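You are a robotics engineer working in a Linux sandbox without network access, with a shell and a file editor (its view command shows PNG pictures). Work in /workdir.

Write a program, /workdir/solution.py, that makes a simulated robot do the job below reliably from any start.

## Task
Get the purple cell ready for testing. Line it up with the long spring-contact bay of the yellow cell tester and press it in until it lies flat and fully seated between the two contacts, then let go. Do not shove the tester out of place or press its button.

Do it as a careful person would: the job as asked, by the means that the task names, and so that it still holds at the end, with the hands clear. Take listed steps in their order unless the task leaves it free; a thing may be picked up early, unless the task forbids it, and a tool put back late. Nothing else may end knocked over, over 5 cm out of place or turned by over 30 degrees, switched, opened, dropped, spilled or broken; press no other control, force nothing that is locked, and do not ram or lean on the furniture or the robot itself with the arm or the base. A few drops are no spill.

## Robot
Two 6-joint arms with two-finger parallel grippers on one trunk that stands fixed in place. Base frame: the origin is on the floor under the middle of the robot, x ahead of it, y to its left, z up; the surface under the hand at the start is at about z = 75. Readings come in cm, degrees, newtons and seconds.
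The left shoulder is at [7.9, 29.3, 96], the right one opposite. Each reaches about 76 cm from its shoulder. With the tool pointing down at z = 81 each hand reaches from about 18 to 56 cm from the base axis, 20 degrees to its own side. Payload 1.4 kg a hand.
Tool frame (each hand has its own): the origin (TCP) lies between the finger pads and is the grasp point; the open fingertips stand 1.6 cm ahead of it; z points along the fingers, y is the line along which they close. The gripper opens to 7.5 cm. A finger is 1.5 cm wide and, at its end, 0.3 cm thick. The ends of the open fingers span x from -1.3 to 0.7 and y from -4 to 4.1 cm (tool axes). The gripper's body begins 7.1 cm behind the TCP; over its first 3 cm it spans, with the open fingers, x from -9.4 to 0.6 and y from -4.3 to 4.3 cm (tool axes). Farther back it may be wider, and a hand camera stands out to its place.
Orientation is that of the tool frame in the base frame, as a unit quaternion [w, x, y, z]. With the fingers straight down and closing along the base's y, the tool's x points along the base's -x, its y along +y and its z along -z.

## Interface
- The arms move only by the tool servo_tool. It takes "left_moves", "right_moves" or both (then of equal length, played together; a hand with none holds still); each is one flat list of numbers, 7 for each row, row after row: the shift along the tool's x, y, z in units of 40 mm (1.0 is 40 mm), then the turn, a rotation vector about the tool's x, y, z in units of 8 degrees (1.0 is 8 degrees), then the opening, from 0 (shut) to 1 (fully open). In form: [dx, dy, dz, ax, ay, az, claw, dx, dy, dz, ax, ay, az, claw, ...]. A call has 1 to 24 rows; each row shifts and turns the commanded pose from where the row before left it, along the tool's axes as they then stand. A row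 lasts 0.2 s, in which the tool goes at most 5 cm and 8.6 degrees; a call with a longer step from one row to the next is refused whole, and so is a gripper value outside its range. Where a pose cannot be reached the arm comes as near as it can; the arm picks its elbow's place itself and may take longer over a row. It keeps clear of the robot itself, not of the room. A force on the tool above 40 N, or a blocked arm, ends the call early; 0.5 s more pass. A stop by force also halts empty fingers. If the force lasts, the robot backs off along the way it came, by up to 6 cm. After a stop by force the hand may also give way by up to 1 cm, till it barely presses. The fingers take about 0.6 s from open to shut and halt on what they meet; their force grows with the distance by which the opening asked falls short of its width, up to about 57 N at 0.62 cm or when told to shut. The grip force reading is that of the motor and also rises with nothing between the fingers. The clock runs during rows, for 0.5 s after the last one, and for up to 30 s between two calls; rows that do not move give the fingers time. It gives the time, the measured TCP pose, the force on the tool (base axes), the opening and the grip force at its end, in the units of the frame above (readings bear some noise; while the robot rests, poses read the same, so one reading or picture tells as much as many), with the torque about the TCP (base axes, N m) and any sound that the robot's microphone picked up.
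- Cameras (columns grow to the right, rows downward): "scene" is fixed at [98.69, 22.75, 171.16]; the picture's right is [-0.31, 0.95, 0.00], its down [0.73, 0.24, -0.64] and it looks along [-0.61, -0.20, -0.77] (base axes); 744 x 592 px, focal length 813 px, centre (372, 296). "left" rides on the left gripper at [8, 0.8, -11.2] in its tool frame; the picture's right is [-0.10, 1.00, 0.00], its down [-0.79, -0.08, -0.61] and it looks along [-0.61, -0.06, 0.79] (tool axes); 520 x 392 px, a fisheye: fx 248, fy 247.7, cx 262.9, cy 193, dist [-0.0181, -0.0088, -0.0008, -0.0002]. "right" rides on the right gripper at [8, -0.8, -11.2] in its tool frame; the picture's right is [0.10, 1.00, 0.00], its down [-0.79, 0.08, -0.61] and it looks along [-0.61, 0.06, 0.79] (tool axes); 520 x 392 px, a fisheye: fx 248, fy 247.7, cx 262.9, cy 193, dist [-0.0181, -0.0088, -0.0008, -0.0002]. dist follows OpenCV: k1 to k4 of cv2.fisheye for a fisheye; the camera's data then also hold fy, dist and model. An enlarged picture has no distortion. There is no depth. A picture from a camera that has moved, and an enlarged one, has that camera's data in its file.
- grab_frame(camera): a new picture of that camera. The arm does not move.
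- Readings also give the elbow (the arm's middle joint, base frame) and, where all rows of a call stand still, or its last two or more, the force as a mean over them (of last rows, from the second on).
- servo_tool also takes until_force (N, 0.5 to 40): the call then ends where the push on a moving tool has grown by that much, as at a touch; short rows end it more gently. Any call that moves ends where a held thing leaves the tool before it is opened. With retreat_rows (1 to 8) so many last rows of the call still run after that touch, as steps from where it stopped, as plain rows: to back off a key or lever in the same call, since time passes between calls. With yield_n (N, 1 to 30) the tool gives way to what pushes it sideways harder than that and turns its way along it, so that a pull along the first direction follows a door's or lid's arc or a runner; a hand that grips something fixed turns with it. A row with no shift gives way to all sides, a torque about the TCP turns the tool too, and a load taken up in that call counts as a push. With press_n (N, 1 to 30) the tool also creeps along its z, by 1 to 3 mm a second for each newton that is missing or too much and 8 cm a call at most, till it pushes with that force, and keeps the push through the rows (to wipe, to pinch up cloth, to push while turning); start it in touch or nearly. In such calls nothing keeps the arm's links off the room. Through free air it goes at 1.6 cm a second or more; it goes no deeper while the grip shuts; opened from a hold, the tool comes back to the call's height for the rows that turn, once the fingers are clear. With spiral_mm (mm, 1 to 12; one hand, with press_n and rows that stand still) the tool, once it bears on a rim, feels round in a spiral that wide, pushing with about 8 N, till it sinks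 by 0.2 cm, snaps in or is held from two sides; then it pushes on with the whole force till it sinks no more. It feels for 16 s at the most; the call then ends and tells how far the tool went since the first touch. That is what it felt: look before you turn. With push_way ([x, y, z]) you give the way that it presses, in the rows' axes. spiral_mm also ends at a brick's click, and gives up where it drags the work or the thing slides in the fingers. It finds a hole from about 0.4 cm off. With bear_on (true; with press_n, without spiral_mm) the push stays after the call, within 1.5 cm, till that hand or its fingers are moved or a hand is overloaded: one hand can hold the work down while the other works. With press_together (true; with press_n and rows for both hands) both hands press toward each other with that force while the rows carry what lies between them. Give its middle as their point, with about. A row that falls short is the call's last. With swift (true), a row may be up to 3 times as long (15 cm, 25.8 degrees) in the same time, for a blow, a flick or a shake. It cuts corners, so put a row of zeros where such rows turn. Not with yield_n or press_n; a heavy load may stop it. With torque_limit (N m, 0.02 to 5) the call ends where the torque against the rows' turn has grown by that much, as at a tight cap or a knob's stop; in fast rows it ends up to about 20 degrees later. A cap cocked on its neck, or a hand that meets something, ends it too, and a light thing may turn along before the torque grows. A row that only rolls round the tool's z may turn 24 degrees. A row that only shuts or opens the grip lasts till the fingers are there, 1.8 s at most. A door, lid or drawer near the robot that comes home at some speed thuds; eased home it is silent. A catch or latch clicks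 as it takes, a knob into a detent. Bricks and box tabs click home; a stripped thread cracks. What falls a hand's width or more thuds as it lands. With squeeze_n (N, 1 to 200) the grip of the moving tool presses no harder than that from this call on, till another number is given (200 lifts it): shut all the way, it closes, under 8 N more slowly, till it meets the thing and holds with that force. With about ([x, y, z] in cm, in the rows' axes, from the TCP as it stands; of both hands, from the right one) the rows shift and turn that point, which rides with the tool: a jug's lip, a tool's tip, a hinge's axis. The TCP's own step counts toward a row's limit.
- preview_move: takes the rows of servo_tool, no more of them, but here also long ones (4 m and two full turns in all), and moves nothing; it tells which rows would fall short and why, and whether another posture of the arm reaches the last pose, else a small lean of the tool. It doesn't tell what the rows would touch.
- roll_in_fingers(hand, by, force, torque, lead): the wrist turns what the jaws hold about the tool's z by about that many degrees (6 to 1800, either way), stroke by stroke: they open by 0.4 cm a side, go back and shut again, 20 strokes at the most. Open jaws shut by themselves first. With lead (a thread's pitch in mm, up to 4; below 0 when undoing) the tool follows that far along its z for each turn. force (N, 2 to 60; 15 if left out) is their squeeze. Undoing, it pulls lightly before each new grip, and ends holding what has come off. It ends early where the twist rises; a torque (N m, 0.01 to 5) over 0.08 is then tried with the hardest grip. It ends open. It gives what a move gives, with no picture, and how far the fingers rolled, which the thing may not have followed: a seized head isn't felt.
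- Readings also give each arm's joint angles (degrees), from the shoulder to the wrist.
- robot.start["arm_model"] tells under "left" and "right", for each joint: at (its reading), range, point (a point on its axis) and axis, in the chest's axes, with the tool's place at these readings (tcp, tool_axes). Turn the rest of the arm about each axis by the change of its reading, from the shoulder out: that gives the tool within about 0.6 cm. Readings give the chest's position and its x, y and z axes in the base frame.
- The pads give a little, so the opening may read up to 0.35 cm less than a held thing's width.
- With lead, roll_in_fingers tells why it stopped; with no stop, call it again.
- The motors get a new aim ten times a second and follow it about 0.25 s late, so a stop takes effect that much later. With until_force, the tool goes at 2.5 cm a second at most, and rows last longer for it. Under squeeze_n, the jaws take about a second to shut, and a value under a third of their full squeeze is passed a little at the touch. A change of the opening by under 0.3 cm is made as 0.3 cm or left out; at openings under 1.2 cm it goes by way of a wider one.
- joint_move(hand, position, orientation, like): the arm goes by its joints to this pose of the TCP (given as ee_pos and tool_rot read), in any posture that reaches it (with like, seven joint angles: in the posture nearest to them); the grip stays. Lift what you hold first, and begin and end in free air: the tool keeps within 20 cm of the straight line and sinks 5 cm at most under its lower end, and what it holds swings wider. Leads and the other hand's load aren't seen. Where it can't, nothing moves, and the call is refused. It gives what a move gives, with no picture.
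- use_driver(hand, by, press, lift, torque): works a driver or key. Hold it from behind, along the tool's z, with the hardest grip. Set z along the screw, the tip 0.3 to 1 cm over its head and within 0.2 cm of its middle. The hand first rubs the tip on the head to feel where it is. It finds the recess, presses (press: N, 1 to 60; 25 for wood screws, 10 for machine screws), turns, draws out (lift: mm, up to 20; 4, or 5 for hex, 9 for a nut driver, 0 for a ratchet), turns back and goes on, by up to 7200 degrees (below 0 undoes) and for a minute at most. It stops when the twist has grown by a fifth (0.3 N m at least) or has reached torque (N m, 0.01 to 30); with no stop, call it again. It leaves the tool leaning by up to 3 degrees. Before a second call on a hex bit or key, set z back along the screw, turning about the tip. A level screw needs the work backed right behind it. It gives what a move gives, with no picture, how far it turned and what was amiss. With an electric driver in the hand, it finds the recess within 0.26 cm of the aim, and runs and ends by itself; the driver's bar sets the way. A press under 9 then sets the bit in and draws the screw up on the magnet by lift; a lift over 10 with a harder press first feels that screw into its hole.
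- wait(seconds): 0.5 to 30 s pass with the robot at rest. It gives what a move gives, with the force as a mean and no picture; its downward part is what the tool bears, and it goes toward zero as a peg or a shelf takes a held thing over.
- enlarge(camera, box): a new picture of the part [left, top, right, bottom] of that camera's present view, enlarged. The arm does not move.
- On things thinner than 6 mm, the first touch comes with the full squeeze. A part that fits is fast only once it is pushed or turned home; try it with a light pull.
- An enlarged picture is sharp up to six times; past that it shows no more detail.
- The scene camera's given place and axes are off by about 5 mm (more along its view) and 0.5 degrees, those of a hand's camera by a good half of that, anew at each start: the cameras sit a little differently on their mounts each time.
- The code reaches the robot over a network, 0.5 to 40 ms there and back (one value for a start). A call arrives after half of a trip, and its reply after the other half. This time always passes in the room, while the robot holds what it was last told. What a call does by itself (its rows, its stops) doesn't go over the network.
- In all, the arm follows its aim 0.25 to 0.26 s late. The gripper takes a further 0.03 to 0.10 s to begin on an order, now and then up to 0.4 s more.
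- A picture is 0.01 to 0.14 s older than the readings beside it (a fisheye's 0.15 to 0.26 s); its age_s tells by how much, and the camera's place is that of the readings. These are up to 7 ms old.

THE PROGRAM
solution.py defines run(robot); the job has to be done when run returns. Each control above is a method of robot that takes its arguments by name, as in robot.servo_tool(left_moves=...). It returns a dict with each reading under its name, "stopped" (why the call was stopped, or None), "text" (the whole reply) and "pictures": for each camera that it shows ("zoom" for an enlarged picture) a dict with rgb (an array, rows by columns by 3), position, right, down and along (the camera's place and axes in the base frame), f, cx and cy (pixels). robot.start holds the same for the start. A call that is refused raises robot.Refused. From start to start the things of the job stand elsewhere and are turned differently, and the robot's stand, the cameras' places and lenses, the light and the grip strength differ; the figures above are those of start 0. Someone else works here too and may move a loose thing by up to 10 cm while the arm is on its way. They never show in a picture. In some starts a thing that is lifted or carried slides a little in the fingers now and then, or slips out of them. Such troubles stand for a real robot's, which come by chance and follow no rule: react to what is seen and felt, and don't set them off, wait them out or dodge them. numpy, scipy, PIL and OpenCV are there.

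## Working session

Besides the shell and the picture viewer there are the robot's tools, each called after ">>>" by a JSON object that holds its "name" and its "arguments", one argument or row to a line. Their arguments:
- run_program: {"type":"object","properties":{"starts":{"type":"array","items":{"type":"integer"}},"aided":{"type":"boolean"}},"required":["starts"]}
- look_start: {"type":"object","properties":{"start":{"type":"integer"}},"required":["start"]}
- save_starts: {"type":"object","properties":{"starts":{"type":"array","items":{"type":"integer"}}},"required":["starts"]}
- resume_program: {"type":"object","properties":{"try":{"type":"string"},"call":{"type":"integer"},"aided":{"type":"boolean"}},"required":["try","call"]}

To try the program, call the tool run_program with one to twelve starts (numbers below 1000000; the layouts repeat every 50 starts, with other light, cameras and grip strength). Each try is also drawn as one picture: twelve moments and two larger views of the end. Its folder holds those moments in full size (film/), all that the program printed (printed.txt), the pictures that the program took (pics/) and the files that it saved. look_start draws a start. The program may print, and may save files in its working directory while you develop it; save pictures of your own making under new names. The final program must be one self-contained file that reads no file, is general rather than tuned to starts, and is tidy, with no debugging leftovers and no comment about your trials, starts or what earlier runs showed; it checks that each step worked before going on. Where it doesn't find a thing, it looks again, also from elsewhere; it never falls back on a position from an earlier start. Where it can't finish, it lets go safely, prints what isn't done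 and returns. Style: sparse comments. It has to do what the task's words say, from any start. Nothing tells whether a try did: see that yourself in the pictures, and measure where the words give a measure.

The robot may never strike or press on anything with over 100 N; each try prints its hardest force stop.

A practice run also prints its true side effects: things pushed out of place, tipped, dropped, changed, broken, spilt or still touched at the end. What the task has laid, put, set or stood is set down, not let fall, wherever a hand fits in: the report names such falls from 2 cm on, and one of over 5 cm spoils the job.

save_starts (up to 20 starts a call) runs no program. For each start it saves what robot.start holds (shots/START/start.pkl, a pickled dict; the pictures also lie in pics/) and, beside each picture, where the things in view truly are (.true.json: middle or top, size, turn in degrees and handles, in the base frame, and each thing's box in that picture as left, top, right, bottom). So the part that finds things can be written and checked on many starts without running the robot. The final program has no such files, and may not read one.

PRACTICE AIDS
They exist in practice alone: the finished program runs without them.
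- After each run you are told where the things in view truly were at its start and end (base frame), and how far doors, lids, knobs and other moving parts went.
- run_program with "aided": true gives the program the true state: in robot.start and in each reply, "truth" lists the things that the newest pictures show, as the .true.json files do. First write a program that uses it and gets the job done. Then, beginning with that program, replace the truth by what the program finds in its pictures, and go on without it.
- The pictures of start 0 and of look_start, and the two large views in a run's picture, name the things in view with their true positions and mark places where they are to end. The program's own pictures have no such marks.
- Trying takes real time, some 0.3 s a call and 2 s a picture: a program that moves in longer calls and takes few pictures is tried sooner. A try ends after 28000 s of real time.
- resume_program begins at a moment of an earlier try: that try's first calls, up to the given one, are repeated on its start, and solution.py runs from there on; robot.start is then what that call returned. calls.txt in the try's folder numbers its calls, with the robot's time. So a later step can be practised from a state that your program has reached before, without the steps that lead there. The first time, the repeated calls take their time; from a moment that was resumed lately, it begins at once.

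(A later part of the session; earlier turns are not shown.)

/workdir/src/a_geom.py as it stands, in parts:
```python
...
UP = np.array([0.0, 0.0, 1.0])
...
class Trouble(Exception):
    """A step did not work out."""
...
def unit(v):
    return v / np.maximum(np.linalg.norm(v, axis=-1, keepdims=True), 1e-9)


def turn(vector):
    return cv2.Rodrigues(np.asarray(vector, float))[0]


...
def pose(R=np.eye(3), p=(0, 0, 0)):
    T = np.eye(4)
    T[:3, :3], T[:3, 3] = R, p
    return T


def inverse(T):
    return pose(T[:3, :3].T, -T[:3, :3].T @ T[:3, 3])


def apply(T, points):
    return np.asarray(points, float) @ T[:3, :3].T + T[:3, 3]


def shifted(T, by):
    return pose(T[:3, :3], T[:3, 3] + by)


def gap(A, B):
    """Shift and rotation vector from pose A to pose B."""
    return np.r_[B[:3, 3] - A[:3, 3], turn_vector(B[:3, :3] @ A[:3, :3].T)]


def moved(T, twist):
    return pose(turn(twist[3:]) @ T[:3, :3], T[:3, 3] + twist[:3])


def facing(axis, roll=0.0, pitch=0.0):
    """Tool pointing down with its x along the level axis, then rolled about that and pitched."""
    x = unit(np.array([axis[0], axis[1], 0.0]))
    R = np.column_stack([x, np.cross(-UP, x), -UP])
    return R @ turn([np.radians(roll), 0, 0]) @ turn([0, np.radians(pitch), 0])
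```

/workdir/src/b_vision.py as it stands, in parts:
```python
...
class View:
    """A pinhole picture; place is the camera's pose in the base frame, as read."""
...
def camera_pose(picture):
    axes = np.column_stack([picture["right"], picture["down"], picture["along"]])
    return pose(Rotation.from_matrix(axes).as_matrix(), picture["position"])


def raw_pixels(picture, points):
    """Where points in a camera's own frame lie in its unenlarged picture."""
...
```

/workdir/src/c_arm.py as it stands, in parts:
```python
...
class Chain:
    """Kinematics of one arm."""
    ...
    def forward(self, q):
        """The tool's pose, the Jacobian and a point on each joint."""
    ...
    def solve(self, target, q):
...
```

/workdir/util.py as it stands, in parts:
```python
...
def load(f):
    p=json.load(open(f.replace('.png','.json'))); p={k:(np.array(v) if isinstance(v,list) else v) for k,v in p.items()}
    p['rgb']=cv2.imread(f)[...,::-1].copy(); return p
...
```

View /workdir/pics/m.png

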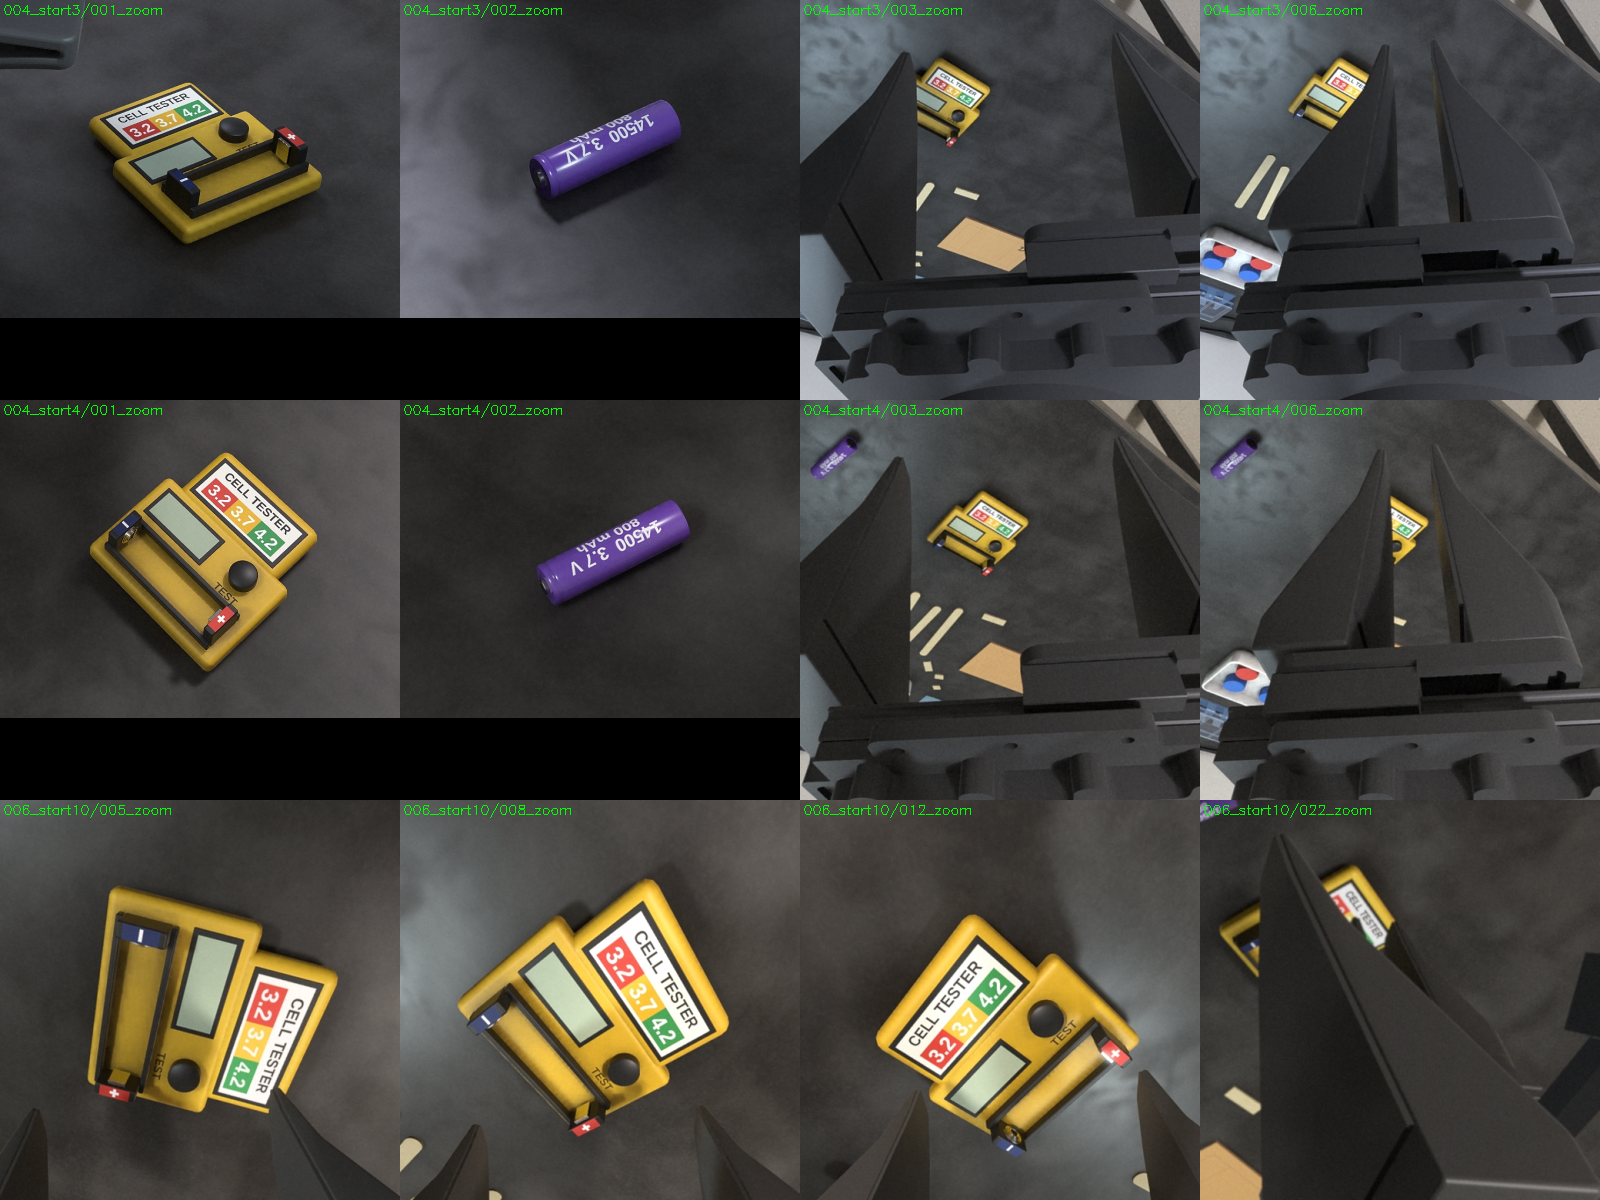

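```bash
cd /workdir && cat runs/010_start4/printed.txt | cut -c1-170; cat mot.py | head -40
```

```text
every row is in reach
t: 1.2
left_ee_pos: [31.54, 10.55, 95.36]
left_tool_rot: [-0.001, 0.002, 1.0, -0.004]
left_ft_force: [0.7, 0.7, -0.1]
left_torque: [0.01, 0.02, 0.01]
left_opening: 7.5
left_grip_force: 0.0
left_joint angles: [32.8, 18.6, 0.0, 88.8, 72.3, 89.5, 32.6]
left_elbow: [14.8, 24.31, 120.99]
right_ee_pos: [27.18, -35.09, 98.0]
right_tool_rot: [-0.001, 0.001, 1.0, -0.002]
right_ft_force: [6.5, -0.7, 2.8]
right_torque: [-0.07, 0.05, -0.06]
right_opening: 7.5
right_grip_force: 0.0
right_joint angles: [-11.1, -2.5, 0.0, 107.0, 75.5, 90.2, -11.0]
right_elbow: [6.81, -30.2, 122.4]
chest position: [0.0, 0.02, 96.01]
chest axes: [[1.0, -0.0001, 0.0], [0.0001, 1.0, 0.0], [0.0, 0.0, 1.0]]
jump [-0.01 -0.3  -0.47] [ 0.21  0.74 -0.34 -0.18 -0.21 -0.13] [  32.8   50.9   51.9   67.2   88.1 -101.7] 2.8
down [ 0.14  0.78 -0.18  0.04 -0.21 -0.1 ]
settle [ 0.05 -0.04  0.08] [-0.55  0.02 -0.01] lead [-0.1   0.65  0.36 -0.52 -0.3  -0.36] [-1.84  1.84  0.3 ]
settle [-0.13 -0.05 -0.04] [-0.55  0.02 -0.01] lead [ 0.03  0.81 -0.32  0.45  0.09 -0.14] [ 0.92 -0.64  1.6 ]
settle [0.08 0.08 0.  ] [-0.44 -0.01  0.1 ] lead [-0.07 -0.65 -0.08  0.2  -0.03 -0.01] [ 1.7  -7.35 -1.  ]
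settle [-0.1  -0.01  0.1 ] [-0.45 -0.03 -0.11] lead [ 0.04 -0.01  0.3  -0.62 -0.06 -0.01] [-0.99  5.09 -0.6 ]
settle [ 0.06 -0.09  0.01] [-0.69 -0.03  0.1 ] lead [-0.12  0.7  -0.02 -0.27  0.02 -0.06] [-0.64  0.78 -0.3 ]
  sink [-0.1  -0.    0.01] [-0.29  0.04 -0.01] lead [ 0.06  0.73 -0.01  0.2   0.01 -0.1 ] [0.78 0.21 1.1 ]
  sink [ 0.07  0.08 -0.17] [0.11 0.13 0.09] lead [-0.05  0.44  0.2  -0.47  0.08  0.02] [-1.48  7.   -0.4 ]
  sink [-0.04 -0.04 -0.  ] [ 0.02 -0.09 -0.  ] lead [ 0.08  0.67  0.03 -0.41  0.16 -0.08] [-1.41  7.92 -0.5 ]
  sink [ 0.16 -0.07  0.14] [-0.23 -0.1   0.11] lead [-0.02  0.99 -0.31  0.2  -0.05  0.04] [-1.06  5.73  1.4 ]
  sink [-0.1  -0.04 -0.19] [ 0.22  0.07 -0.06] lead [ 0.08  0.8  -0.07  0.25  0.06 -0.05] [-1.27  7.07  0.8 ]
  rise [ 0.03  0.36 -0.48] [0.73 0.12 0.09] lead [-0.08 -1.23  0.07 -0.3  -0.08  0.02] [-0.21  0.35 -2.2 ]
  rise [-0.13 -0.16  0.34] [-1.32 -0.04 -0.11] lead [ 0.02 -0.86 -0.33  0.21 -0.27 -0.06] [ 0.92 -3.75 -0.6 ]
jump [ 0.02 -0.01 -0.62] [-0.15  0.89 -0.53  0.24 -0.5  -0.27] [  28.2   56.6   44.2   57.5   84.3 -105.5] 18.7
down [-0.08  0.46  0.55 -0.58 -0.45 -0.2 ]
settle [-0.02 -0.06 -0.07] [-0.37 -0.1  -0.05] lead [-0.22  0.48  0.08 -0.53 -0.51 -0.41] [-1.48  3.61  0.7 ]
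settle [ 0.08  0.13 -0.09] [-0.22 -0.02  0.04] lead [-0.12 -0.51 -0.52  0.48 -0.18  0.08] [  4.45 -13.51  -1.2 ]
settle [-0.16 -0.01 -0.1 ] [-0.23 -0.06 -0.17] lead [-0.02 -0.91  0.35 -0.59 -0.26  0.03] [ 1.34 -1.2  -1.3 ]
settle [ 0.    0.06 -0.12] [-0.22 -0.02  0.04] lead [-0.17 -1.01 -0.02 -0.11 -0.26 -0.01] [-1.27  1.41 -2.2 ]
settle [-0.01 -0.07  0.04] [-0.7   0.03 -0.04] lead [ 0.01 -0.89 -0.24  0.23 -0.02 -0.  ] [ 2.33 -6.43 -0.2 ]
  sink [ 0.01 -0.06  0.19] [-0.64 -0.11 -0.01] lead [-0.02  0.93 -0.12  0.18  0.28 -0.01] [-1.13  1.98  1.  ]
  sink [-0.04  0.02 -0.35] [-0.18  0.06 -0.09] lead [-0.02  0.73 -0.36  0.2   0.05  0.06] [-2.55  7.07 -0.7 ]
  sink [ 0.01 -0.06  0.14] [-0.35  0.01 -0.03] lead [-0.   -0.8   0.5  -0.36  0.05  0.02] [ 0.49 -3.75  0.2 ]
  sink [-0.09 -0.18  0.26] [-0.65 -0.13 -0.11] lead [-0.02  1.19 -0.61  0.56  0.34 -0.03] [ 1.34 -5.3   1.6 ]
  sink [-0.02  0.41 -0.68] [0.85 0.44 0.12] lead [-0.03  0.84 -0.4   0.04  0.13 -0.03] [-5.02 14.21 -0.2 ]
  rise [-0.08  0.01 -0.38] [-0.22 -0.04 -0.07] lead [ 0.05 -1.37  0.13 -0.29 -0.16  0.01] [ 0.49 -0.35 -2.7 ]
  rise [0.03 0.02 0.27] [-1.12 -0.04  0.02] lead [-0.13 -1.08 -0.02  0.15 -0.3   0.01] [ 1.7  -2.69 -1.9 ]
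jump [-0.08  0.16 -0.39] [-0.23  0.24  0.33  0.   -0.39  0.23] [18.6 59.5 42.3 50.3 77.5 66.3] 36.2
down [-0.26  0.61 -0.23  0.29 -0.48  0.21]
settle [-0.02 -0.09  0.24] [-0.83 -0.18 -0.07] lead [-0.34  0.57  0.48 -0.78 -0.53  0.13] [-1.48  2.9   0.7 ]
settle [ 0.13  0.11 -0.15] [-0.56 -0.11  0.13] lead [-0.2   0.9  -0.73  0.69 -0.09  0.06] [-0.07 -0.92  0.7 ]
settle [-0.06 -0.06 -0.12] [-0.92 -0.11  0.02] lead [ 0.06 -0.67 -0.37  0.3  -0.46 -0.1 ] [ 3.25 -4.24 -1.7 ]
settle [-0.06  0.25 -0.13] [-0.27  0.28  0.14] lead [-0.14 -0.82  0.23 -0.55 -0.55 -0.07] [-2.33  2.19 -2.1 ]
settle [-0.04 -0.2   0.36] [-1.26 -0.28 -0.11] lead [ 0.03  0.08  0.29 -0.69 -0.1   0.01] [-0.49  1.34  0.  ]
  sink [0.08 0.02 0.2 ] [-0.62  0.03  0.09] lead [-0.08  0.73  0.49 -0.12  0.03 -0.03] [ 0.21 -0.92  1.1 ]
  sink [-0.04 -0.08  0.23] [-0.61 -0.24  0.06] lead [ 0.06  1.12 -0.34  0.07  0.18 -0.11] [-0.64  2.33  1.5 ]
  sink [ 0.05 -0.02 -0.17] [-0.47  0.09  0.08] lead [-0.09  0.98 -0.2   0.16 -0.22 -0.06] [ 0.   -0.14  0.9 ]
  sink [-0.12 -0.04 -0.2 ] [-0.21  0.07 -0.07] lead [ 0.05  0.72  0.1   0.1   0.28 -0.06] [-1.48  2.33  0.8 ]
  sink [ 0.03  0.07 -0.06] [-0.01  0.26 -0.01] lead [-0.06  0.47  0.38 -0.4   0.24  0.03] [-3.61  6.29  1.1 ]
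  rise [-0.16  0.09 -0.25] [ 0.11  0.18 -0.15] lead [ 0.05 -1.13  0.49 -0.4  -0.03  0.06] [ 3.68 -6.79 -0.5 ]
  rise [0.03 0.12 0.04] [-0.33  0.15  0.06] lead [-0.1  -1.39  0.7  -0.65 -0.37  0.02] [ 1.63 -4.74 -1.8 ]
jump [0.15 0.08 0.57] [-0.15 -0.98  0.44 -0.27  0.08  0.29] [28.3 53.2 49.3 78.4 89.9 72.9] 52.6
down [-0.18 -0.38  0.22 -0.15  0.19  0.16]
settle [-0.02 -0.02 -0.01] [-0.26 -0.02  0.03] lead [-0.23  0.43  0.23 -0.6   0.09 -0.07] [-2.69  6.08  0.2 ]
settle [-0.02 -0.04  0.09] [-0.36  0.03  0.03] lead [-0.09  0.08  0.06 -0.03  0.06 -0.05] [-0.    1.41 -0.3 ]
settle [-0.07  0.01 -0.01] [-0.26 -0.02  0.13] lead [-0.08  0.85 -0.29  0.18  0.05 -0.21] [-0.42  1.84  0.9 ]
settle [ 0.   -0.02  0.06] [-0.26 -0.02  0.13] lead [-0.18 -0.15  0.41 -0.46 -0.04 -0.28] [-0.92  0.64  1.  ]
settle [-0.07 -0.07 -0.01] [-0.26 -0.02  0.03] lead [-0.11  0.64  0.09  0.04  0.   -0.13] [ 0.21 -0.78  1.4 ]
  sink [-0.02 -0.05  0.05] [-0.26 -0.02  0.13] lead [-0.19  0.97 -0.38  0.34  0.11 -0.15] [-0.07  2.19 -0.2 ]
  sink [-0.1   0.07 -0.32] [0.41 0.08 0.03] lead [-0.11  0.6  -0.07 -0.21  0.02 -0.16] [-3.32 10.82 -0.7 ]
  sink [-0.03 -0.09 -0.03] [0.04 0.11 0.03] lead [-0.18 -0.86  0.21 -0.22  0.14 -0.03] [ 2.69 -7.92 -0.8 ]
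  sink [-0.04 -0.02  0.05] [ 0.42 -0.18  0.03] lead [-0.12  0.72  0.11 -0.11  0.16 -0.15] [-0.99  0.71  1.4 ]
  sink [ 0.03 -0.09 -0.04] [ 0.11 -0.04  0.03] lead [-0.13  1.04 -0.68  0.57 -0.16  0.01] [-0.35  1.48  1.2 ]
  rise [-0.11  0.37 -0.37] [0.85 0.27 0.18] lead [-0.17 -1.16 -0.06 -0.03 -0.38 -0.2 ] [-0.07 -3.18 -0.8 ]
  rise [-0.   -0.06  0.01] [-0.87 -0.01  0.03] lead [-0.18 -1.25 -0.13 -0.18 -0.33 -0.22] [ 0.21 -0.49 -2.2 ]
def quat(q): return Rot.from_quat([q[1],q[2],q[3],q[0]]).as_matrix()
def rows_between(p0,R0,p1,R1,claw,step=2.0,turn=6.0,n=None):
    w=logrot(R0.T@R1)
    n=n or max(1,int(np.ceil(max(np.linalg.norm(p1-p0)/step,np.degrees(np.linalg.norm(w))/turn))))
    out=[];R=R0
    for i in range(n):
        out+=[*(R.T@(p1-p0)/n/4),*(np.degrees(w)/n/8),claw]
        R=R@rotvec(w/n)
    return [float(x) for x in out]
```

```bash
cd /workdir && cat > src/d_hand.py <<'EOF'


class Camera:
    def __init__(self, robot, name, carrier=lambda: np.eye(4)):
        self.robot, self.name, self.carrier = robot, name, carrier
        self.picture = robot.start["pictures"][name]
        self.mount = inverse(carrier()) @ camera_pose(self.picture)
        self.size = np.array(self.picture["rgb"].shape[1::-1])

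    def enlarge(self, low, high):
        low = np.clip(low, 0, self.size - 30)
        box = [int(v) for v in (*low, *np.clip(high, low + 30, self.size))]
        return View(self.robot.enlarge(camera=self.name, box=box)["pictures"]["zoom"])

    def look(self, centre, radius):
        """An enlarged picture of a ball given in the base frame."""
        centre = apply(inverse(self.carrier() @ self.mount), centre)
        right = unit(np.cross([0, 1, 0], centre))
        down = np.cross(unit(centre), right)
        rim = raw_pixels(self.picture, centre + radius * np.array([right, -right, down, -down]))
        return self.enlarge(rim.min(0), rim.max(0))


class Hand:
    """One arm with its gripper and camera. aim is the commanded pose, which the soft arm trails."""

    STIFFNESS = np.array([80, 80, 80, 10, 10, 10]) * 100.0
    DRAG = np.radians([0.1, 0.65, 0.2, 0.25, 0.3, 0.35])
    LEAST = np.radians([0.16, 0.18, 0.2, 0.1, 0.1, 0.3])
    KEEP = 0.5

    def __init__(self, robot, name):
        self.robot, self.name = robot, name
        self.chain = Chain(robot.start, name)
        self.reading = robot.start
        self.aim, self.opening = self.tool, 7.5
        self.camera = Camera(robot, name, lambda: self.tool)
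        self.heard = ""

    @property
    def tool(self):
        w, x, y, z = self.reading[self.name + "_tool_rot"]
        return pose(Rotation.from_quat([x, y, z, w]).as_matrix(), self.reading[self.name + "_ee_pos"])

    @property
    def joints(self):
        return np.radians(self.reading[self.name + "_joint angles"])[self.chain.used]

    @property
    def width(self):
        return self.reading[self.name + "_opening"]

    def send(self, poses, step=3.0, rest=1, **options):
        """Command these poses one after the other, in rows of at most step."""
        claw, rows = float(np.clip(self.opening / 7.5, 0, 1)), []
        for T in poses:
            g = gap(self.aim, T)
            count = int(np.ceil(max(np.linalg.norm(g[:3]) / step, np.degrees(np.linalg.norm(g[3:])) / 7, 0.1)))
            for i in range(count):
                R = moved(self.aim, g * i / count)[:3, :3]
                rows.append([*(g[:3] @ R / 4 / count), *(np.degrees(g[3:] @ R) / 8 / count), claw])
            self.aim = T
        rows += [[0, 0, 0, 0, 0, 0, claw]] * rest
        for i in range(0, len(rows), 24):
            moves = {self.name + "_moves": [float(v) for row in rows[i:i + 24] for v in row]}
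            self.reading = self.robot.servo_tool(**moves, **options)
            self.heard += str(self.reading.get("heard") or "")
            if self.reading["stopped"]:
                self.aim = self.tool
                raise Trouble(f"the {self.name} arm was stopped: {self.reading['stopped']}")

    def jump(self, T):
        x, y, z, w = Rotation.from_matrix(T[:3, :3]).as_quat()
        self.reading = self.robot.joint_move(hand=self.name, position=[float(v) for v in T[:3, 3]],
                                             orientation=[float(w), float(x), float(y), float(z)])
        self.aim = T

    def lead(self):
        """How far each joint's aim is ahead of the joint."""
        return np.linalg.solve(self.chain.forward(self.joints)[1], gap(self.tool, self.aim))

    def aim_for(self, offsets):
        q = self.joints
        return moved(self.tool, gap(self.chain.forward(q)[0], self.chain.forward(q + offsets)[0]))

    def jacobian(self, point):
        T, J, _ = self.chain.forward(self.joints)
        return np.vstack([J[:3] + np.cross(J[3:].T, T[:3, :3] @ point).T, J[3:]])

    def nudge(self, point, shift, twist=np.zeros(3), step=0.4):
        """A small move of a point of the tool, with the joints' friction taken up beforehand.

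        Joints that would have to move too little to come unstuck leave their share to the others.
        """
        weights = np.eye(6)
        weights[3:, 3:] = np.diag([1, 5, 5]) @ self.tool[:3, :3].T
        J, wanted = weights @ self.jacobian(point), weights @ np.r_[shift, twist]
        used = np.ones(6, bool)
        for _ in range(6):
            change = np.linalg.solve((J * used).T @ (J * used) + np.diag([1, 1, 12, 1, 1, 0.3]), (J * used).T @ wanted)
            share = np.where(used, np.abs(change) / self.LEAST, np.inf)
            if share.min() >= 1:
                break
            used[share.argmin()] = False
        change = change * used
        lead, way = self.lead(), np.sign(change)
        lead = np.where(used, way * (self.DRAG + self.KEEP * np.clip(way * lead - self.DRAG, 0, self.DRAG)), 0.5 * lead)
        count = int(np.ceil(max(np.linalg.norm(shift) / step, 0.1)))
        self.send([self.aim_for(lead + change * (i + 1) / count) for i in range(count)])
EOF
cat > body.py <<'EOF'


def run(robot):
    np.set_printoptions(precision=2,suppress=True,linewidth=220)
    import pickle
    L,Rr=Hand(robot,'left'),Hand(robot,'right')
    Rr.jump(pose(facing([-1,0]),[25,-35,98]))
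    P=np.array([-.3,0,1.2]); Rt=turn(UP*np.pi/4); rng=np.random.default_rng(0); LOG=[]
    for keep in (0,.5,1):
      Hand.KEEP=keep; S={}
      for axis,roll,xy in(([1,1],-10,[52.4,4.2]),([1,1],-22,[59.5,4.2]),([-1,-1],30,[59.5,4.2]),([-1,-1],0,[45.3,4.2])):
        T0=pose(facing(axis,roll),[*xy,86]); L.opening=1.5
        L.jump(shifted(T0,3*UP)); L.send([T0],1)
        def err(goal): return goal-apply(L.tool,P)
        def go(goal,tag,dead=0):
            g=gap(L.tool,T0)[3:]; e=err(goal)
            if dead: e[2]=0 if e[2]>-dead else e[2]
            q0,l0=L.joints,L.lead()
            L.nudge(P,e,g); e=-err(goal)@Rt; print(keep,tag,e,np.degrees(gap(T0,L.tool)[3:]@Rt),'lead',np.degrees(L.lead()),'dq',np.degrees(L.joints-q0))
            LOG.append((q0,l0,L.joints,L.lead()))
            S.setdefault(tag,[]).append(e)
        goal=apply(T0,P)+Rt@[*rng.normal(0,.3,2),-.5]
        for i in range(4): go(goal,'settle%d'%i,.3)
        for i in range(5):
            goal=goal-.35*UP; go(goal,'sink')
        goal=apply(L.tool,P)+1.6*UP; go(goal,'rise0'); go(goal,'rise1')
      for k,v in S.items(): print('##',keep,k,np.sqrt(np.mean(np.square(v),0)),np.abs(v).max(0))
    pickle.dump(LOG,open('log.pkl','wb'))
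EOF
cat > build.sh <<'EOF'
#!/bin/bash
cat src/a_geom.py src/b_vision.py > solution.py; printf '\n\n' >> solution.py; cat src/c_arm.py src/d_hand.py "$@" >> solution.py
python -m pyflakes solution.py 2>/dev/null; python -c "import ast;ast.parse(open('solution.py').read())"
EOF
chmod +x build.sh; ./build.sh body.py
python - <<'EOF'
import pickle,numpy as np
from util import *
for s in range(0,40):
    d=pickle.load(open(f'shots/{s}/start.pkl','rb')); p=d['pictures']['scene']
    print(s,np.round(p['position']),p.get('dist'),p['rgb'].shape,round(p['f']),end=' | ' if s%2==0 else '\n')
print(d['arm_model']['left']['range'])
EOF
```

```text
0 [ 99.  23. 171.] None (592, 744, 3) 813 | 1 [100.   4. 139.] None (592, 744, 3) 732
2 [121.  17. 158.] None (592, 744, 3) 813 | 3 [ 47. -62. 129.] None (592, 744, 3) 813
4 [ 82.   1. 145.] None (592, 744, 3) 770 | 5 [120.  11. 145.] None (592, 744, 3) 813
6 [ 85.  -1. 142.] None (592, 744, 3) 764 | 7 [ 31. -57. 132.] None (592, 744, 3) 813
8 [ 84.  36. 130.] None (592, 744, 3) 813 | 9 [ 87.   6. 134.] None (592, 744, 3) 812
10 [ 80.  11. 139.] None (592, 744, 3) 789 | 11 [ 85.  -2. 136.] None (592, 744, 3) 782
12 [ 89.  -9. 133.] None (592, 744, 3) 813 | 13 [ 16. -83. 148.] None (592, 744, 3) 813
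14 [ 90.  -5. 129.] None (592, 744, 3) 813 | 15 [100.  -8. 134.] None (592, 744, 3) 769
16 [ 68. -15. 149.] None (592, 744, 3) 813 | 17 [ 85.  -5. 148.] None (592, 744, 3) 811
18 [ 96.   6. 128.] None (592, 744, 3) 803 | 19 [ 93.  14. 133.] None (592, 744, 3) 758
20 [ 89. -10. 137.] None (592, 744, 3) 788 | 21 [ 85.  31. 138.] None (592, 744, 3) 787
22 [ 93.  -3. 130.] None (592, 744, 3) 813 | 23 [ 83. -37. 138.] None (592, 744, 3) 813
24 [ 91.  28. 132.] None (592, 744, 3) 794 | 25 [ 91.   2. 132.] None (592, 744, 3) 772
26 [ 93.  15. 129.] None (592, 744, 3) 782 | 27 [ 84.  20. 141.] None (592, 744, 3) 737
28 [103.  13. 172.] None (592, 744, 3) 813 | 29 [ 82.  -9. 144.] None (592, 744, 3) 813
30 [ 87.  24. 134.] None (592, 744, 3) 763 | 31 [ 99.  -6. 134.] None (592, 744, 3) 779
32 [ 87.  -5. 139.] None (592, 744, 3) 792 | 33 [ 83. -21. 136.] None (592, 744, 3) 813
34 [ 79.  -5. 148.] None (592, 744, 3) 754 | 35 [ 93.   1. 137.] None (592, 744, 3) 813
36 [ 68. -43. 141.] None (592, 744, 3) 813 | 37 [ 88. -25. 130.] None (592, 744, 3) 813
38 [ 75.  12. 147.] None (592, 744, 3) 766 | 39 [ 87.  20. 135.] None (592, 744, 3) 750
[[-148.0, 173.0], [-88.0, 118.0], [0.0, 0.0], [2.0, 175.0], [-88.0, 88.0], [2.0, 178.0], [-118.0, 118.0]]
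```

>>> {"name": "run_program", "arguments": {
  "starts": [4],
  "aided": true
}}

```text
start 4: the program ran to its end; ended at 177 s after 157 calls; force stops 0; side effects: none; picture: runs/011_start4/film.png
truly, at the start (base frame, cm): lithium cell middle [40.8, -5.6, 75.7], turned -57.0 degrees; tester bay top [52.4, 4.2, 76.2], turned 45.0 degrees; cell tester middle [50.6, 6.0, 76.2], turned 45.0 degrees; right pad reverse key middle [41.9, -25.7, 77.5], slid to -0.0 (shut 0.0, open 0.2); test button middle [52.0, 7.4, 76.5], slid to -0.0 (shut 0.0, open 0.2); left pad reverse key middle [46.1, -20.5, 77.5], slid to -0.0 (shut 0.0, open 0.2); lithium cell middle [43.0, -22.1, 75.9], turned -129.0 degrees; remote control lid middle [44.6, -23.4, 77.0], turned to -0.0 degrees (shut 0.0, open 125.0); left pad inner key middle [46.2, -22.4, 77.5], slid to -0.0 (shut 0.0, open 0.2); right pad inner key middle [43.8, -25.7, 77.5], slid to -0.0 (shut 0.0, open 0.2); right pad outer key middle [42.1, -27.5, 77.5], slid to -0.0 (shut 0.0, open 0.2); left pad outer key middle [48.1, -20.4, 77.5], slid to -0.0 (shut 0.0, open 0.2); right pad forward key middle [44.0, -27.5, 77.5], slid to -0.0 (shut 0.0, open 0.2); left pad forward key middle [48.2, -22.3, 77.5], slid to -0.0 (shut 0.0, open 0.2); remote control middle [44.6, -23.5, 76.0], turned -129.0 degrees; near small motor flag middle [43.0, -31.3, 75.8], turned to -0.0 degrees (shut 0.0, open 360.0)
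truly, at the end (base frame, cm): lithium cell middle [40.8, -5.6, 75.7], turned -57.0 degrees; tester bay top [52.4, 4.2, 76.2], turned 45.0 degrees; cell tester middle [50.6, 6.0, 76.2], turned 45.0 degrees; test button middle [52.0, 7.4, 76.5], slid to -0.0 (shut 0.0, open 0.2); craft stick offcut middle [65.5, 5.5, 75.1], turned -35.0 degrees; craft stick middle [61.9, -7.4, 75.1], turned -132.0 degrees; lithium cell middle [25.5, -41.8, 76.1], turned -134.0 degrees; cell tray middle [27.2, -43.5, 75.7], turned -135.0 degrees; craft stick middle [67.6, -1.7, 75.1], turned -127.0 degrees; craft stick middle [66.7, -4.6, 75.1], turned -132.0 degrees; left pad outer key middle [48.1, -20.4, 77.5], slid to -0.0 (shut 0.0, open 0.2); left pad reverse key middle [46.1, -20.5, 77.5], slid to -0.0 (shut 0.0, open 0.2); spare motor middle [15.9, -45.6, 75.8], turned -75.0 degrees; near gear motor flag middle [40.4, -32.7, 75.5], turned to 0.0 degrees (shut 0.0, open 360.0); right pad outer key middle [42.1, -27.5, 77.5], slid to -0.0 (shut 0.0, open 0.2); left pad inner key middle [46.2, -22.4, 77.5], slid to -0.0 (shut 0.0, open 0.2)
truly, parts that move: right pad reverse key slides from 0 (shut) to 2 (open) mm: -0 at the start, -0 to -0 on the way, -0 at the end; test button slides from 0 (shut) to 2 (open) mm: -0 at the start, -0 to -0 on the way, -0 at the end; left pad reverse key slides from 0 (shut) to 2 (open) mm: -0 at the start, -0 to -0 on the way, -0 at the end; remote control lid turns from 0 (shut) to 125 (open) degrees: -0 at the start, -0 to -0 on the way, -0 at the end; left pad inner key slides from 0 (shut) to 2 (open) mm: -0 at the start, -0 to -0 on the way, -0 at the end; right pad inner key slides from 0 (shut) to 2 (open) mm: -0 at the start, -0 to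 -0 on the way, -0 at the end; right pad outer key slides from 0 (shut) to 2 (open) mm: -0 at the start, -0 to -0 on the way, -0 at the end; left pad outer key slides from 0 (shut) to 2 (open) mm: -0 at the start, -0 to -0 on the way, -0 at the end
[-0.08  0.11 -0.42  0.44 -0.41 -0.14] dq [ 0.1  0.   0.1  0.4 -0.2  0. ]
1 sink [-0.13  0.06  0.17] [ 1.6   0.07 -0.14] lead [-0.18  0.79 -0.02 -0.75 -0.35  0.04] dq [-0.1  0.3  0.  -0.2 -0.8  0. ]
1 sink [-0.02 -0.11  0.13] [ 1.34 -0.18 -0.03] lead [-0.11  0.97 -0.26 -0.05  0.45 -0.05] dq [ 0.   0.4  0.1 -0.9  0.2  0. ]
1 sink [-0.1  -0.01 -0.28] [ 1.93 -0.06 -0.15] lead [-0.11  0.67 -0.1   0.12  0.11  0.1 ] dq [ 0.   0.6  0.4 -0.4  0.   0. ]
1 sink [-0.02 -0.07  0.  ] [ 1.75 -0.43  0.1 ] lead [-0.11  0.57 -0.72  0.85  0.28 -0.12] dq [ 0.   0.   0.2 -0.5  0.3  0. ]
1 rise0 [-0.12  0.24 -0.66] [ 1.86  0.12 -0.05] lead [-0.22 -1.51  0.26 -0.33 -0.67 -0.01] dq [ 0.  -1.  -0.2  1.5 -0.3  0.1]
1 rise1 [0.02 0.01 0.05] [ 1.01 -0.4   0.03] lead [-0.12 -1.28  0.2  -0.39 -0.45 -0.04] dq [-0.1 -0.7 -0.1 -0.3  0.  -0.1]
1 settle0 [ 0.04 -0.11  0.25] [0.26 0.02 0.18] lead [-0.13  0.99 -0.03  0.15  0.12  0.31] dq [ 0.   0.2  0.  -0.2  0.3  0.7]
1 settle1 [-0.03  0.02  0.15] [0.6  0.25 0.18] lead [-0.06  0.38 -0.08  0.31  0.18  0.16] dq [0.  0.  0.3 0.1 0.  0. ]
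1 settle2 [-0.08  0.12  0.14] [0.7  0.2  0.18] lead [-0.08  0.4  -0.43  0.25  0.02  0.03] dq [0.1 0.  0.  0.2 0.  0. ]
1 settle3 [ 0.1  -0.13  0.21] [ 0.21 -0.09  0.28] lead [ 0.04  0.12  0.15 -0.28  0.29 -0.02] dq [-0.1 -0.1 -0.1 -0.5  0.1 -0.1]
1 sink [-0.07 -0.06  0.04] [0.6  0.25 0.18] lead [-0.08  0.89 -0.28  0.24 -0.26  0.01] dq [ 0.1  0.5  0.3 -0.3 -0.1  0.1]
1 sink [ 0.05  0.08 -0.23] [ 1.23 -0.02  0.18] lead [-0.02  0.72 -0.33 -0.09  0.13  0.02] dq [ 0.   0.9 -0.1 -0.1  0.4  0. ]
1 sink [ 0.11 -0.03  0.11] [1.13 0.03 0.18] lead [ 0.04  0.08  0.33 -0.54  0.14  0.06] dq [ 0.   0.  -0.1 -0.2 -0.1  0. ]
1 sink [ 0.13 -0.14  0.08] [ 0.89 -0.25  0.18] lead [ 0.19  1.13 -0.48  0.37  0.24 -0.05] dq [ 0.   0.2  0.5 -0.9  0.1  0. ]
1 sink [ 0.07  0.01 -0.08] [ 1.6  -0.04  0.18] lead [ 0.07  0.96 -0.1   0.04  0.12 -0.05] dq [0.  0.7 0.1 0.  0.1 0. ]
1 rise0 [ 0.    0.19 -0.18] [ 1.04 -0.18  0.18] lead [ 0.11 -0.74 -0.31  0.25  0.08  0.05] dq [ 0.  -2.   0.2  1.1  0.   0. ]
1 rise1 [ 0.03 -0.1  -0.05] [ 0.38 -0.28  0.18] lead [ 0.02 -0.91  0.06 -0.15 -0.4  -0.01] dq [ 0.  -0.1 -0.2 -0.4 -0.1  0. ]
## 1 settle0 [0.1  0.19 0.31] [0.18 0.35 0.42]
## 1 settle1 [0.08 0.09 0.24] [0.15 0.18 0.4 ]
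## 1 settle2 [0.08 0.1  0.2 ] [0.13 0.13 0.33]
## 1 settle3 [0.09 0.07 0.25] [0.15 0.13 0.31]
## 1 sink [0.07 0.07 0.13] [0.13 0.17 0.28]
## 1 rise0 [0.06 0.23 0.51] [0.12 0.26 0.66]
## 1 rise1 [0.05 0.08 0.12] [0.07 0.11 0.17]
```

```bash
cd /workdir && grep '##' runs/011_start4/printed.txt; head -44 runs/011_start4/printed.txt | cut -c1-150
```

```text
## 0 settle0 [0.12 0.23 0.27] [0.19 0.36 0.42]
## 0 settle1 [0.12 0.07 0.21] [0.19 0.14 0.35]
## 0 settle2 [0.11 0.04 0.2 ] [0.15 0.04 0.34]
## 0 settle3 [0.1  0.05 0.22] [0.14 0.07 0.34]
## 0 sink [0.08 0.11 0.2 ] [0.2  0.23 0.39]
## 0 rise0 [0.07 0.15 0.27] [0.1  0.25 0.37]
## 0 rise1 [0.08 0.12 0.21] [0.13 0.18 0.29]
## 0.5 settle0 [0.03 0.17 0.21] [0.04 0.28 0.32]
## 0.5 settle1 [0.05 0.07 0.16] [0.07 0.1  0.24]
## 0.5 settle2 [0.05 0.09 0.19] [0.09 0.15 0.31]
## 0.5 settle3 [0.14 0.14 0.25] [0.2  0.24 0.35]
## 0.5 sink [0.1  0.12 0.13] [0.2  0.35 0.25]
## 0.5 rise0 [0.05 0.28 0.59] [0.07 0.36 0.79]
## 0.5 rise1 [0.08 0.14 0.11] [0.13 0.15 0.17]
## 1 settle0 [0.1  0.19 0.31] [0.18 0.35 0.42]
## 1 settle1 [0.08 0.09 0.24] [0.15 0.18 0.4 ]
## 1 settle2 [0.08 0.1  0.2 ] [0.13 0.13 0.33]
## 1 settle3 [0.09 0.07 0.25] [0.15 0.13 0.31]
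## 1 sink [0.07 0.07 0.13] [0.13 0.17 0.28]
## 1 rise0 [0.06 0.23 0.51] [0.12 0.26 0.66]
## 1 rise1 [0.05 0.08 0.12] [0.07 0.11 0.17]
0 settle0 [-0.07  0.36 -0.42] [1.36 0.12 0.15] lead [ 0.12  0.73 -0.35  0.03 -0.08 -0.47] dq [ 0.2  1.6  0.8 -0.5  0.1  0. ]
0 settle1 [ 0.04  0.14 -0.35] [0.94 0.04 0.2 ] lead [ 0.13  0.17  0.27 -0.9  -0.03 -0.22] dq [ 0.   0.1 -0.1 -0.4 -0.1 -0.1]
0 settle2 [-0.    0.02 -0.34] [0.58 0.06 0.09] lead [ 0.03  0.24 -0.18 -0.02 -0.41 -0.05] dq [ 0.  -0.1  0.  -0.1 -0.1  0. ]
0 settle3 [ 0.    0.03 -0.34] [0.73 0.13 0.19] lead [ 0.03 -0.09  0.34 -0.39 -0.18 -0.12] dq [0. 0. 0. 0. 0. 0.]
0 sink [0.05 0.04 0.02] [0.58 0.07 0.2 ] lead [ 0.06  0.17 -0.25  0.16 -0.11 -0.02] dq [-0.1  0.   0.   0.   0.   0. ]
0 sink [0.   0.02 0.16] [0.63 0.17 0.19] lead [ 0.01  0.9  -0.24 -0.28 -0.36 -0.03] dq [ 0.1  0.3  0.  -0.2 -0.1  0. ]
0 sink [ 0.2  -0.17  0.27] [0.33 0.07 0.45] lead [ 0.15  0.79  0.12 -0.06 -0.24 -0.13] dq [-0.2  0.3  0.  -0.7  0.   0. ]
0 sink [0.   0.05 0.3 ] [1.21 0.06 0.16] lead [ 0.15  0.89  0.29 -0.23  0.39  0.04] dq [ 0.2  0.4 -0.1  0.4  0.3  0. ]
0 sink [ 0.06 -0.11  0.29] [ 0.9  -0.06  0.21] lead [ 0.07  1.15 -0.25  0.23  0.13 -0.03] dq [ 0.   0.3  0.2 -0.7  0.   0. ]
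0 rise0 [-0.05  0.09 -0.19] [ 0.24 -0.16  0.22] lead [ 0.02 -0.8  -0.21  0.27  0.1  -0.04] dq [ 0.  -1.7  0.2  0.9  0.   0.1]
0 rise1 [-0.03  0.07 -0.16] [ 0.24 -0.16  0.22] lead [ 0.03 -0.94  0.12 -0.52  0.05 -0.  ] dq [ 0.   0.  -0.1  0.   0.  -0.1]
0 settle0 [-0.13 -0.03  0.02] [ 0.25 -0.14 -0.2 ] lead [-0.24  0.9  -0.29  0.22 -0.36 -0.25] dq [-0.1  1.3  0.4 -0.5 -0.3 -0.7]
0 settle1 [-0.14 -0.01  0.03] [ 0.29 -0.03 -0.22] lead [-0.24  0.43 -0.05 -0.04 -0.33 -0.11] dq [0.  0.  0.  0.1 0.  0.1]
0 settle2 [-0.15  0.03  0.03] [ 0.39 -0.08 -0.21] lead [-0.14  0.26 -0.07 -0.1  -0.24 -0.06] dq [ 0.  -0.1  0.   0.2  0.   0. ]
0 settle3 [-0.12 -0.07  0.08] [ 0.08  0.05 -0.24] lead [-0.24  0.13 -0.   -0.2  -0.31 -0.02] dq [ 0.   0.   0.  -0.4 -0.1  0. ]
0 sink [ 0.03 -0.14  0.24] [ 0.04 -0.28 -0.02] lead [-0.1   0.81  0.07 -0.03  0.37 -0.09] dq [ 0.   0.2  0.3 -0.6  0.3  0. ]
0 sink [-0.08  0.03 -0.15] [ 0.84 -0.24 -0.12] lead [-0.16  0.57 -0.09 -0.   -0.    0.01] dq [0.  0.7 0.  0.2 0.  0. ]
0 sink [-0.05  0.07  0.  ] [ 1.03 -0.07 -0.15] lead [-0.    0.62  0.13 -0.63  0.61  0.07] dq [ 0.   0.2  0.  -0.1  0.  -0.1]
0 sink [-0.02 -0.21  0.39] [ 0.32 -0.27 -0.07] lead [-0.06  1.08 -0.17  0.3   0.28 -0.11] dq [ 0.   0.1  0.  -0.8  0.   0.1]
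0 sink [-0.12  0.05 -0.15] [ 1.33  0.07 -0.07] lead [-0.05  0.52 -0.03 -0.1   0.15 -0.08] dq [0.  0.7 0.3 0.  0.  0. ]
0 rise0 [ 0.05  0.07 -0.13] [ 0.76 -0.08 -0.1 ] lead [ 0.06 -0.81  0.08  0.14  0.14  0.06] dq [ 0.  -1.4 -0.6  1.5  0.  -0.1]
0 rise1 [-0.07 -0.11 -0.18] [ 0.48  0.13 -0.25] lead [-0.03 -0.63  0.28 -0.29 -0.17  0.01] dq [ 0.   0.1  0.1 -0.4 -0.3  0.1]
0 settle0 [-0.06  0.26 -0.29] [ 1.52 -0.1   0.01] lead [-0.11  0.69 -0.3   0.16  0.21  0.02] dq [0.  1.2 0.7 0.2 0.2 0. ]
0 settle1 [-0.02 -0.03 -0.09] [ 1.   -0.43 -0.07] lead [-0.16  0.2   0.38 -0.58  0.05  0.03] dq [ 0.1  0.2 -0.5 -0.2  0.   0. ]
0 settle2 [-0.01 -0.04 -0.03] [ 0.88 -0.41 -0.19] lead [-0.04  0.1   0.27 -0.3   0.15  0.12] dq [ 0.  -0.1  0.   0.   0.   0. ]
0 settle3 [-0.07 -0.07 -0.01] [ 0.88 -0.41 -0.19] lead [-0.09  0.1   0.09 -0.14  0.04 -0.  ] dq [0.  0.  0.  0.1 0.  0. ]
0 sink [-0.02 -0.11  0.23] [ 0.66 -0.08 -0.28] lead [-0.13  0.75  0.24 -0.23 -0.16  0.03] dq [-0.1  0.2  0.  -0.3 -0.5  0. ]
0 sink [-0.14 -0.01 -0.16] [ 1.38  0.13 -0.27] lead [-0.17  0.4   0.25 -0.18  0.39 -0.03] dq [ 0.1  0.8 -0.2  0.1  0.2  0. ]
0 sink [ 0.02 -0.03  0.23] [ 1.36 -0.22 -0.18] lead [-0.03  0.19  0.27 -0.06  0.61  0.08] dq [-0.1  0.   0.  -0.2  0.3  0. ]
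0 sink [-0.01 -0.03  0.03] [ 1.5  -0.16 -0.19] lead [-0.05  0.84 -0.25  0.15  0.29  0.03] dq [ 0.1  0.4  0.2 -0.5  0.   0. ]
0 sink [-0.07  0.03  0.04] [ 1.82 -0.05 -0.27] lead [-0.07  0.69 -0.05 -0.49  0.12  0.06] dq [0.  0.4 0.1 0.  0.  0. ]
0 rise0 [-0.1   0.1  -0.31] [1.71 0.13 0.22] lead [-0.07 -1.07  0.26 -0.13  0.01  0.13] dq [ 0.  -1.5 -0.2  1.4  0.1  0.5]
0 rise1 [-0.01  0.08 -0.19] [1.56 0.07 0.23] lead [ 0.04 -0.91  0.27 -0.44  0.46  0.12] dq [ 0.   0.1 -0.3  0.2  0.1 -0.1]
0 settle0 [-0.19 -0.1   0.17] [ 0.53 -0.22  0.03] lead [-0.37  0.91 -0.07  0.07  0.25  0.06] dq [-0.2  0.1  0.1 -0.2  0.7  0. ]
0 settle1 [-0.19 -0.04  0.19] [ 0.62 -0.01 -0.48] lead [-0.32  0.32  0.22 -0.23 -0.26 -0.31] dq [-0.1 -0.1  0.   0.1 -0.1 -0.6]
0 settle2 [-0.15  0.04  0.22] [ 0.72 -0.05 -0.44] lead [-0.29  0.26 -0.   -0.19 -0.2  -0.16] dq [-0.1  0.1 -0.1  0.2  0.   0. ]
0 settle3 [-0.14  0.01  0.25] [ 0.72 -0.05 -0.44] lead [-0.26  0.04  0.24 -0.56 -0.1  -0.07] dq [0. 0. 0. 0. 0. 0.]
0 sink [-0.12 -0.13  0.11] [ 0.57 -0.11 -0.48] lead [-0.17  1.   -0.24  0.22 -0.07 -0.03] dq [ 0.1  0.5  0.1 -0.7  0.1  0.1]
0 sink [-0.13  0.07 -0.07] [ 1.32  0.2  -0.44] lead [-0.2   0.52 -0.09 -0.02  0.04  0.03] dq [-0.1  0.6  0.1  0.  -0.1 -0.1]
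0 sink [ 0.01 -0.23  0.23] [ 0.79 -0.2  -0.18] lead [-0.12  0.86  0.12  0.    0.43  0.49] dq [ 0.   0.   0.1 -0.7  0.2  0.2]
0 sink [-0.06 -0.04  0.25] [ 1.34 -0.06 -0.08] lead [-0.08  1.09 -0.19  0.36  0.45  0.12] dq [0.1 0.4 0.  0.2 0.1 0.2]
0 sink [-0.01 -0.17  0.09] [ 1.45 -0.1  -0.18] lead [-0.06  0.57  0.26 -0.21  0.43  0.14] dq [ 0.   0.7 -0.1 -0.5  0.  -0.1]
0 rise0 [-0.08  0.25 -0.37] [ 1.45 -0.1  -0.18] lead [-0.03 -1.39  0.59 -0.42  0.21  0.07] dq [ 0.  -1.3 -0.4  1.6  0.   0. ]
0 rise1 [-0.13  0.18 -0.29] [ 1.15 -0.23 -0.18] lead [-0.11 -0.81 -0.11 -0.2   0.08 -0.06] dq [ 0.1 -0.2  0.1 -0.2  0.   0. ]
```

```bash
cd /workdir && cat > body.py <<'EOF'


def nudge2(self, point, shift, twist, drag, least, step=0.4):
    weights = np.eye(6)
    weights[3:, 3:] = np.diag([1, 5, 5]) @ self.tool[:3, :3].T
    J, wanted = weights @ self.jacobian(point), weights @ np.r_[shift, twist]
    used = np.ones(6, bool)
    for _ in range(6):
        change = np.linalg.solve((J * used).T @ (J * used) + np.diag([1, 1, 12, 1, 1, 0.3]), (J * used).T @ wanted)
        share = np.where(used, np.abs(change) / least, np.inf)
        if share.min() >= 1:
            break
        used[share.argmin()] = False
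    change = change * used
    way = np.sign(change)
    slack = way * np.clip(drag - way * self.lead(), 0, None)
    count = int(np.ceil(max(np.linalg.norm(shift) / step, 0.1)))
    q=self.joints; F=lambda d: moved(self.aim, gap(self.chain.forward(q)[0], self.chain.forward(q+d)[0]))
    self.send([F(slack + change * (i + 1) / count) for i in range(count)])

def run(robot):
    np.set_printoptions(precision=2,suppress=True,linewidth=220)
    L,Rr=Hand(robot,'left'),Hand(robot,'right')
    Rr.jump(pose(facing([-1,0]),[25,-35,98]))
    P=np.array([-.3,0,1.2]); Rt=turn(UP*np.pi/4)
    r=np.radians
    for keep,drag,least,step in (('plain',r([-9,-9,-9,-9,-9,-9]),r([1e-4]*6),.4),('j2',r([-9,.6,-9,-9,-9,-9]),r([1e-4,.15,1e-4,1e-4,1e-4,1e-4]),.4),('soft',r([.05,.6,-.1,0,.15,.2]),r([.08,.15,.1,.1,.1,.2]),.4),('slow',r([.05,.6,-.1,0,.15,.2]),r([.08,.15,.1,.1,.1,.2]),.1)):
      S={}; rng=np.random.default_rng(0)
      for axis,roll,xy in(([1,1],-10,[52.4,4.2]),([1,1],-22,[59.5,4.2]),([-1,-1],30,[59.5,4.2]),([-1,-1],0,[45.3,4.2])):
        T0=pose(facing(axis,roll),[*xy,86]); L.opening=1.5
        L.jump(shifted(T0,3*UP)); L.send([T0],1)
        def err(goal): return goal-apply(L.tool,P)
        def go(goal,tag,dead=0):
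            g=gap(L.tool,T0)[3:]; e=err(goal)
            if dead: e[2]=0 if e[2]>-dead else e[2]
            q0,l0=L.joints,L.lead()
            nudge2(L,P,e,g,drag,least,step); e=-err(goal)@Rt; print(keep,tag,e,np.degrees(gap(T0,L.tool)[3:]@Rt),'lead',np.degrees(L.lead()),'dq',np.degrees(L.joints-q0))
            S.setdefault(tag,[]).append(e)
        goal=apply(T0,P)+Rt@[*rng.normal(0,.3,2),-.5]
        for i in range(4): go(goal,'settle%d'%i,.3)
        for i in range(5):
            goal=goal-.35*UP; go(goal,'sink')
        goal=apply(L.tool,P)+1.6*UP; go(goal,'rise0'); go(goal,'rise1')
      for k,v in S.items(): print('##',keep,k,np.sqrt(np.mean(np.square(v),0)),np.abs(v).max(0))
    print(' '*3000)
EOF
./build.sh body.py
```

```text
(no output)
```

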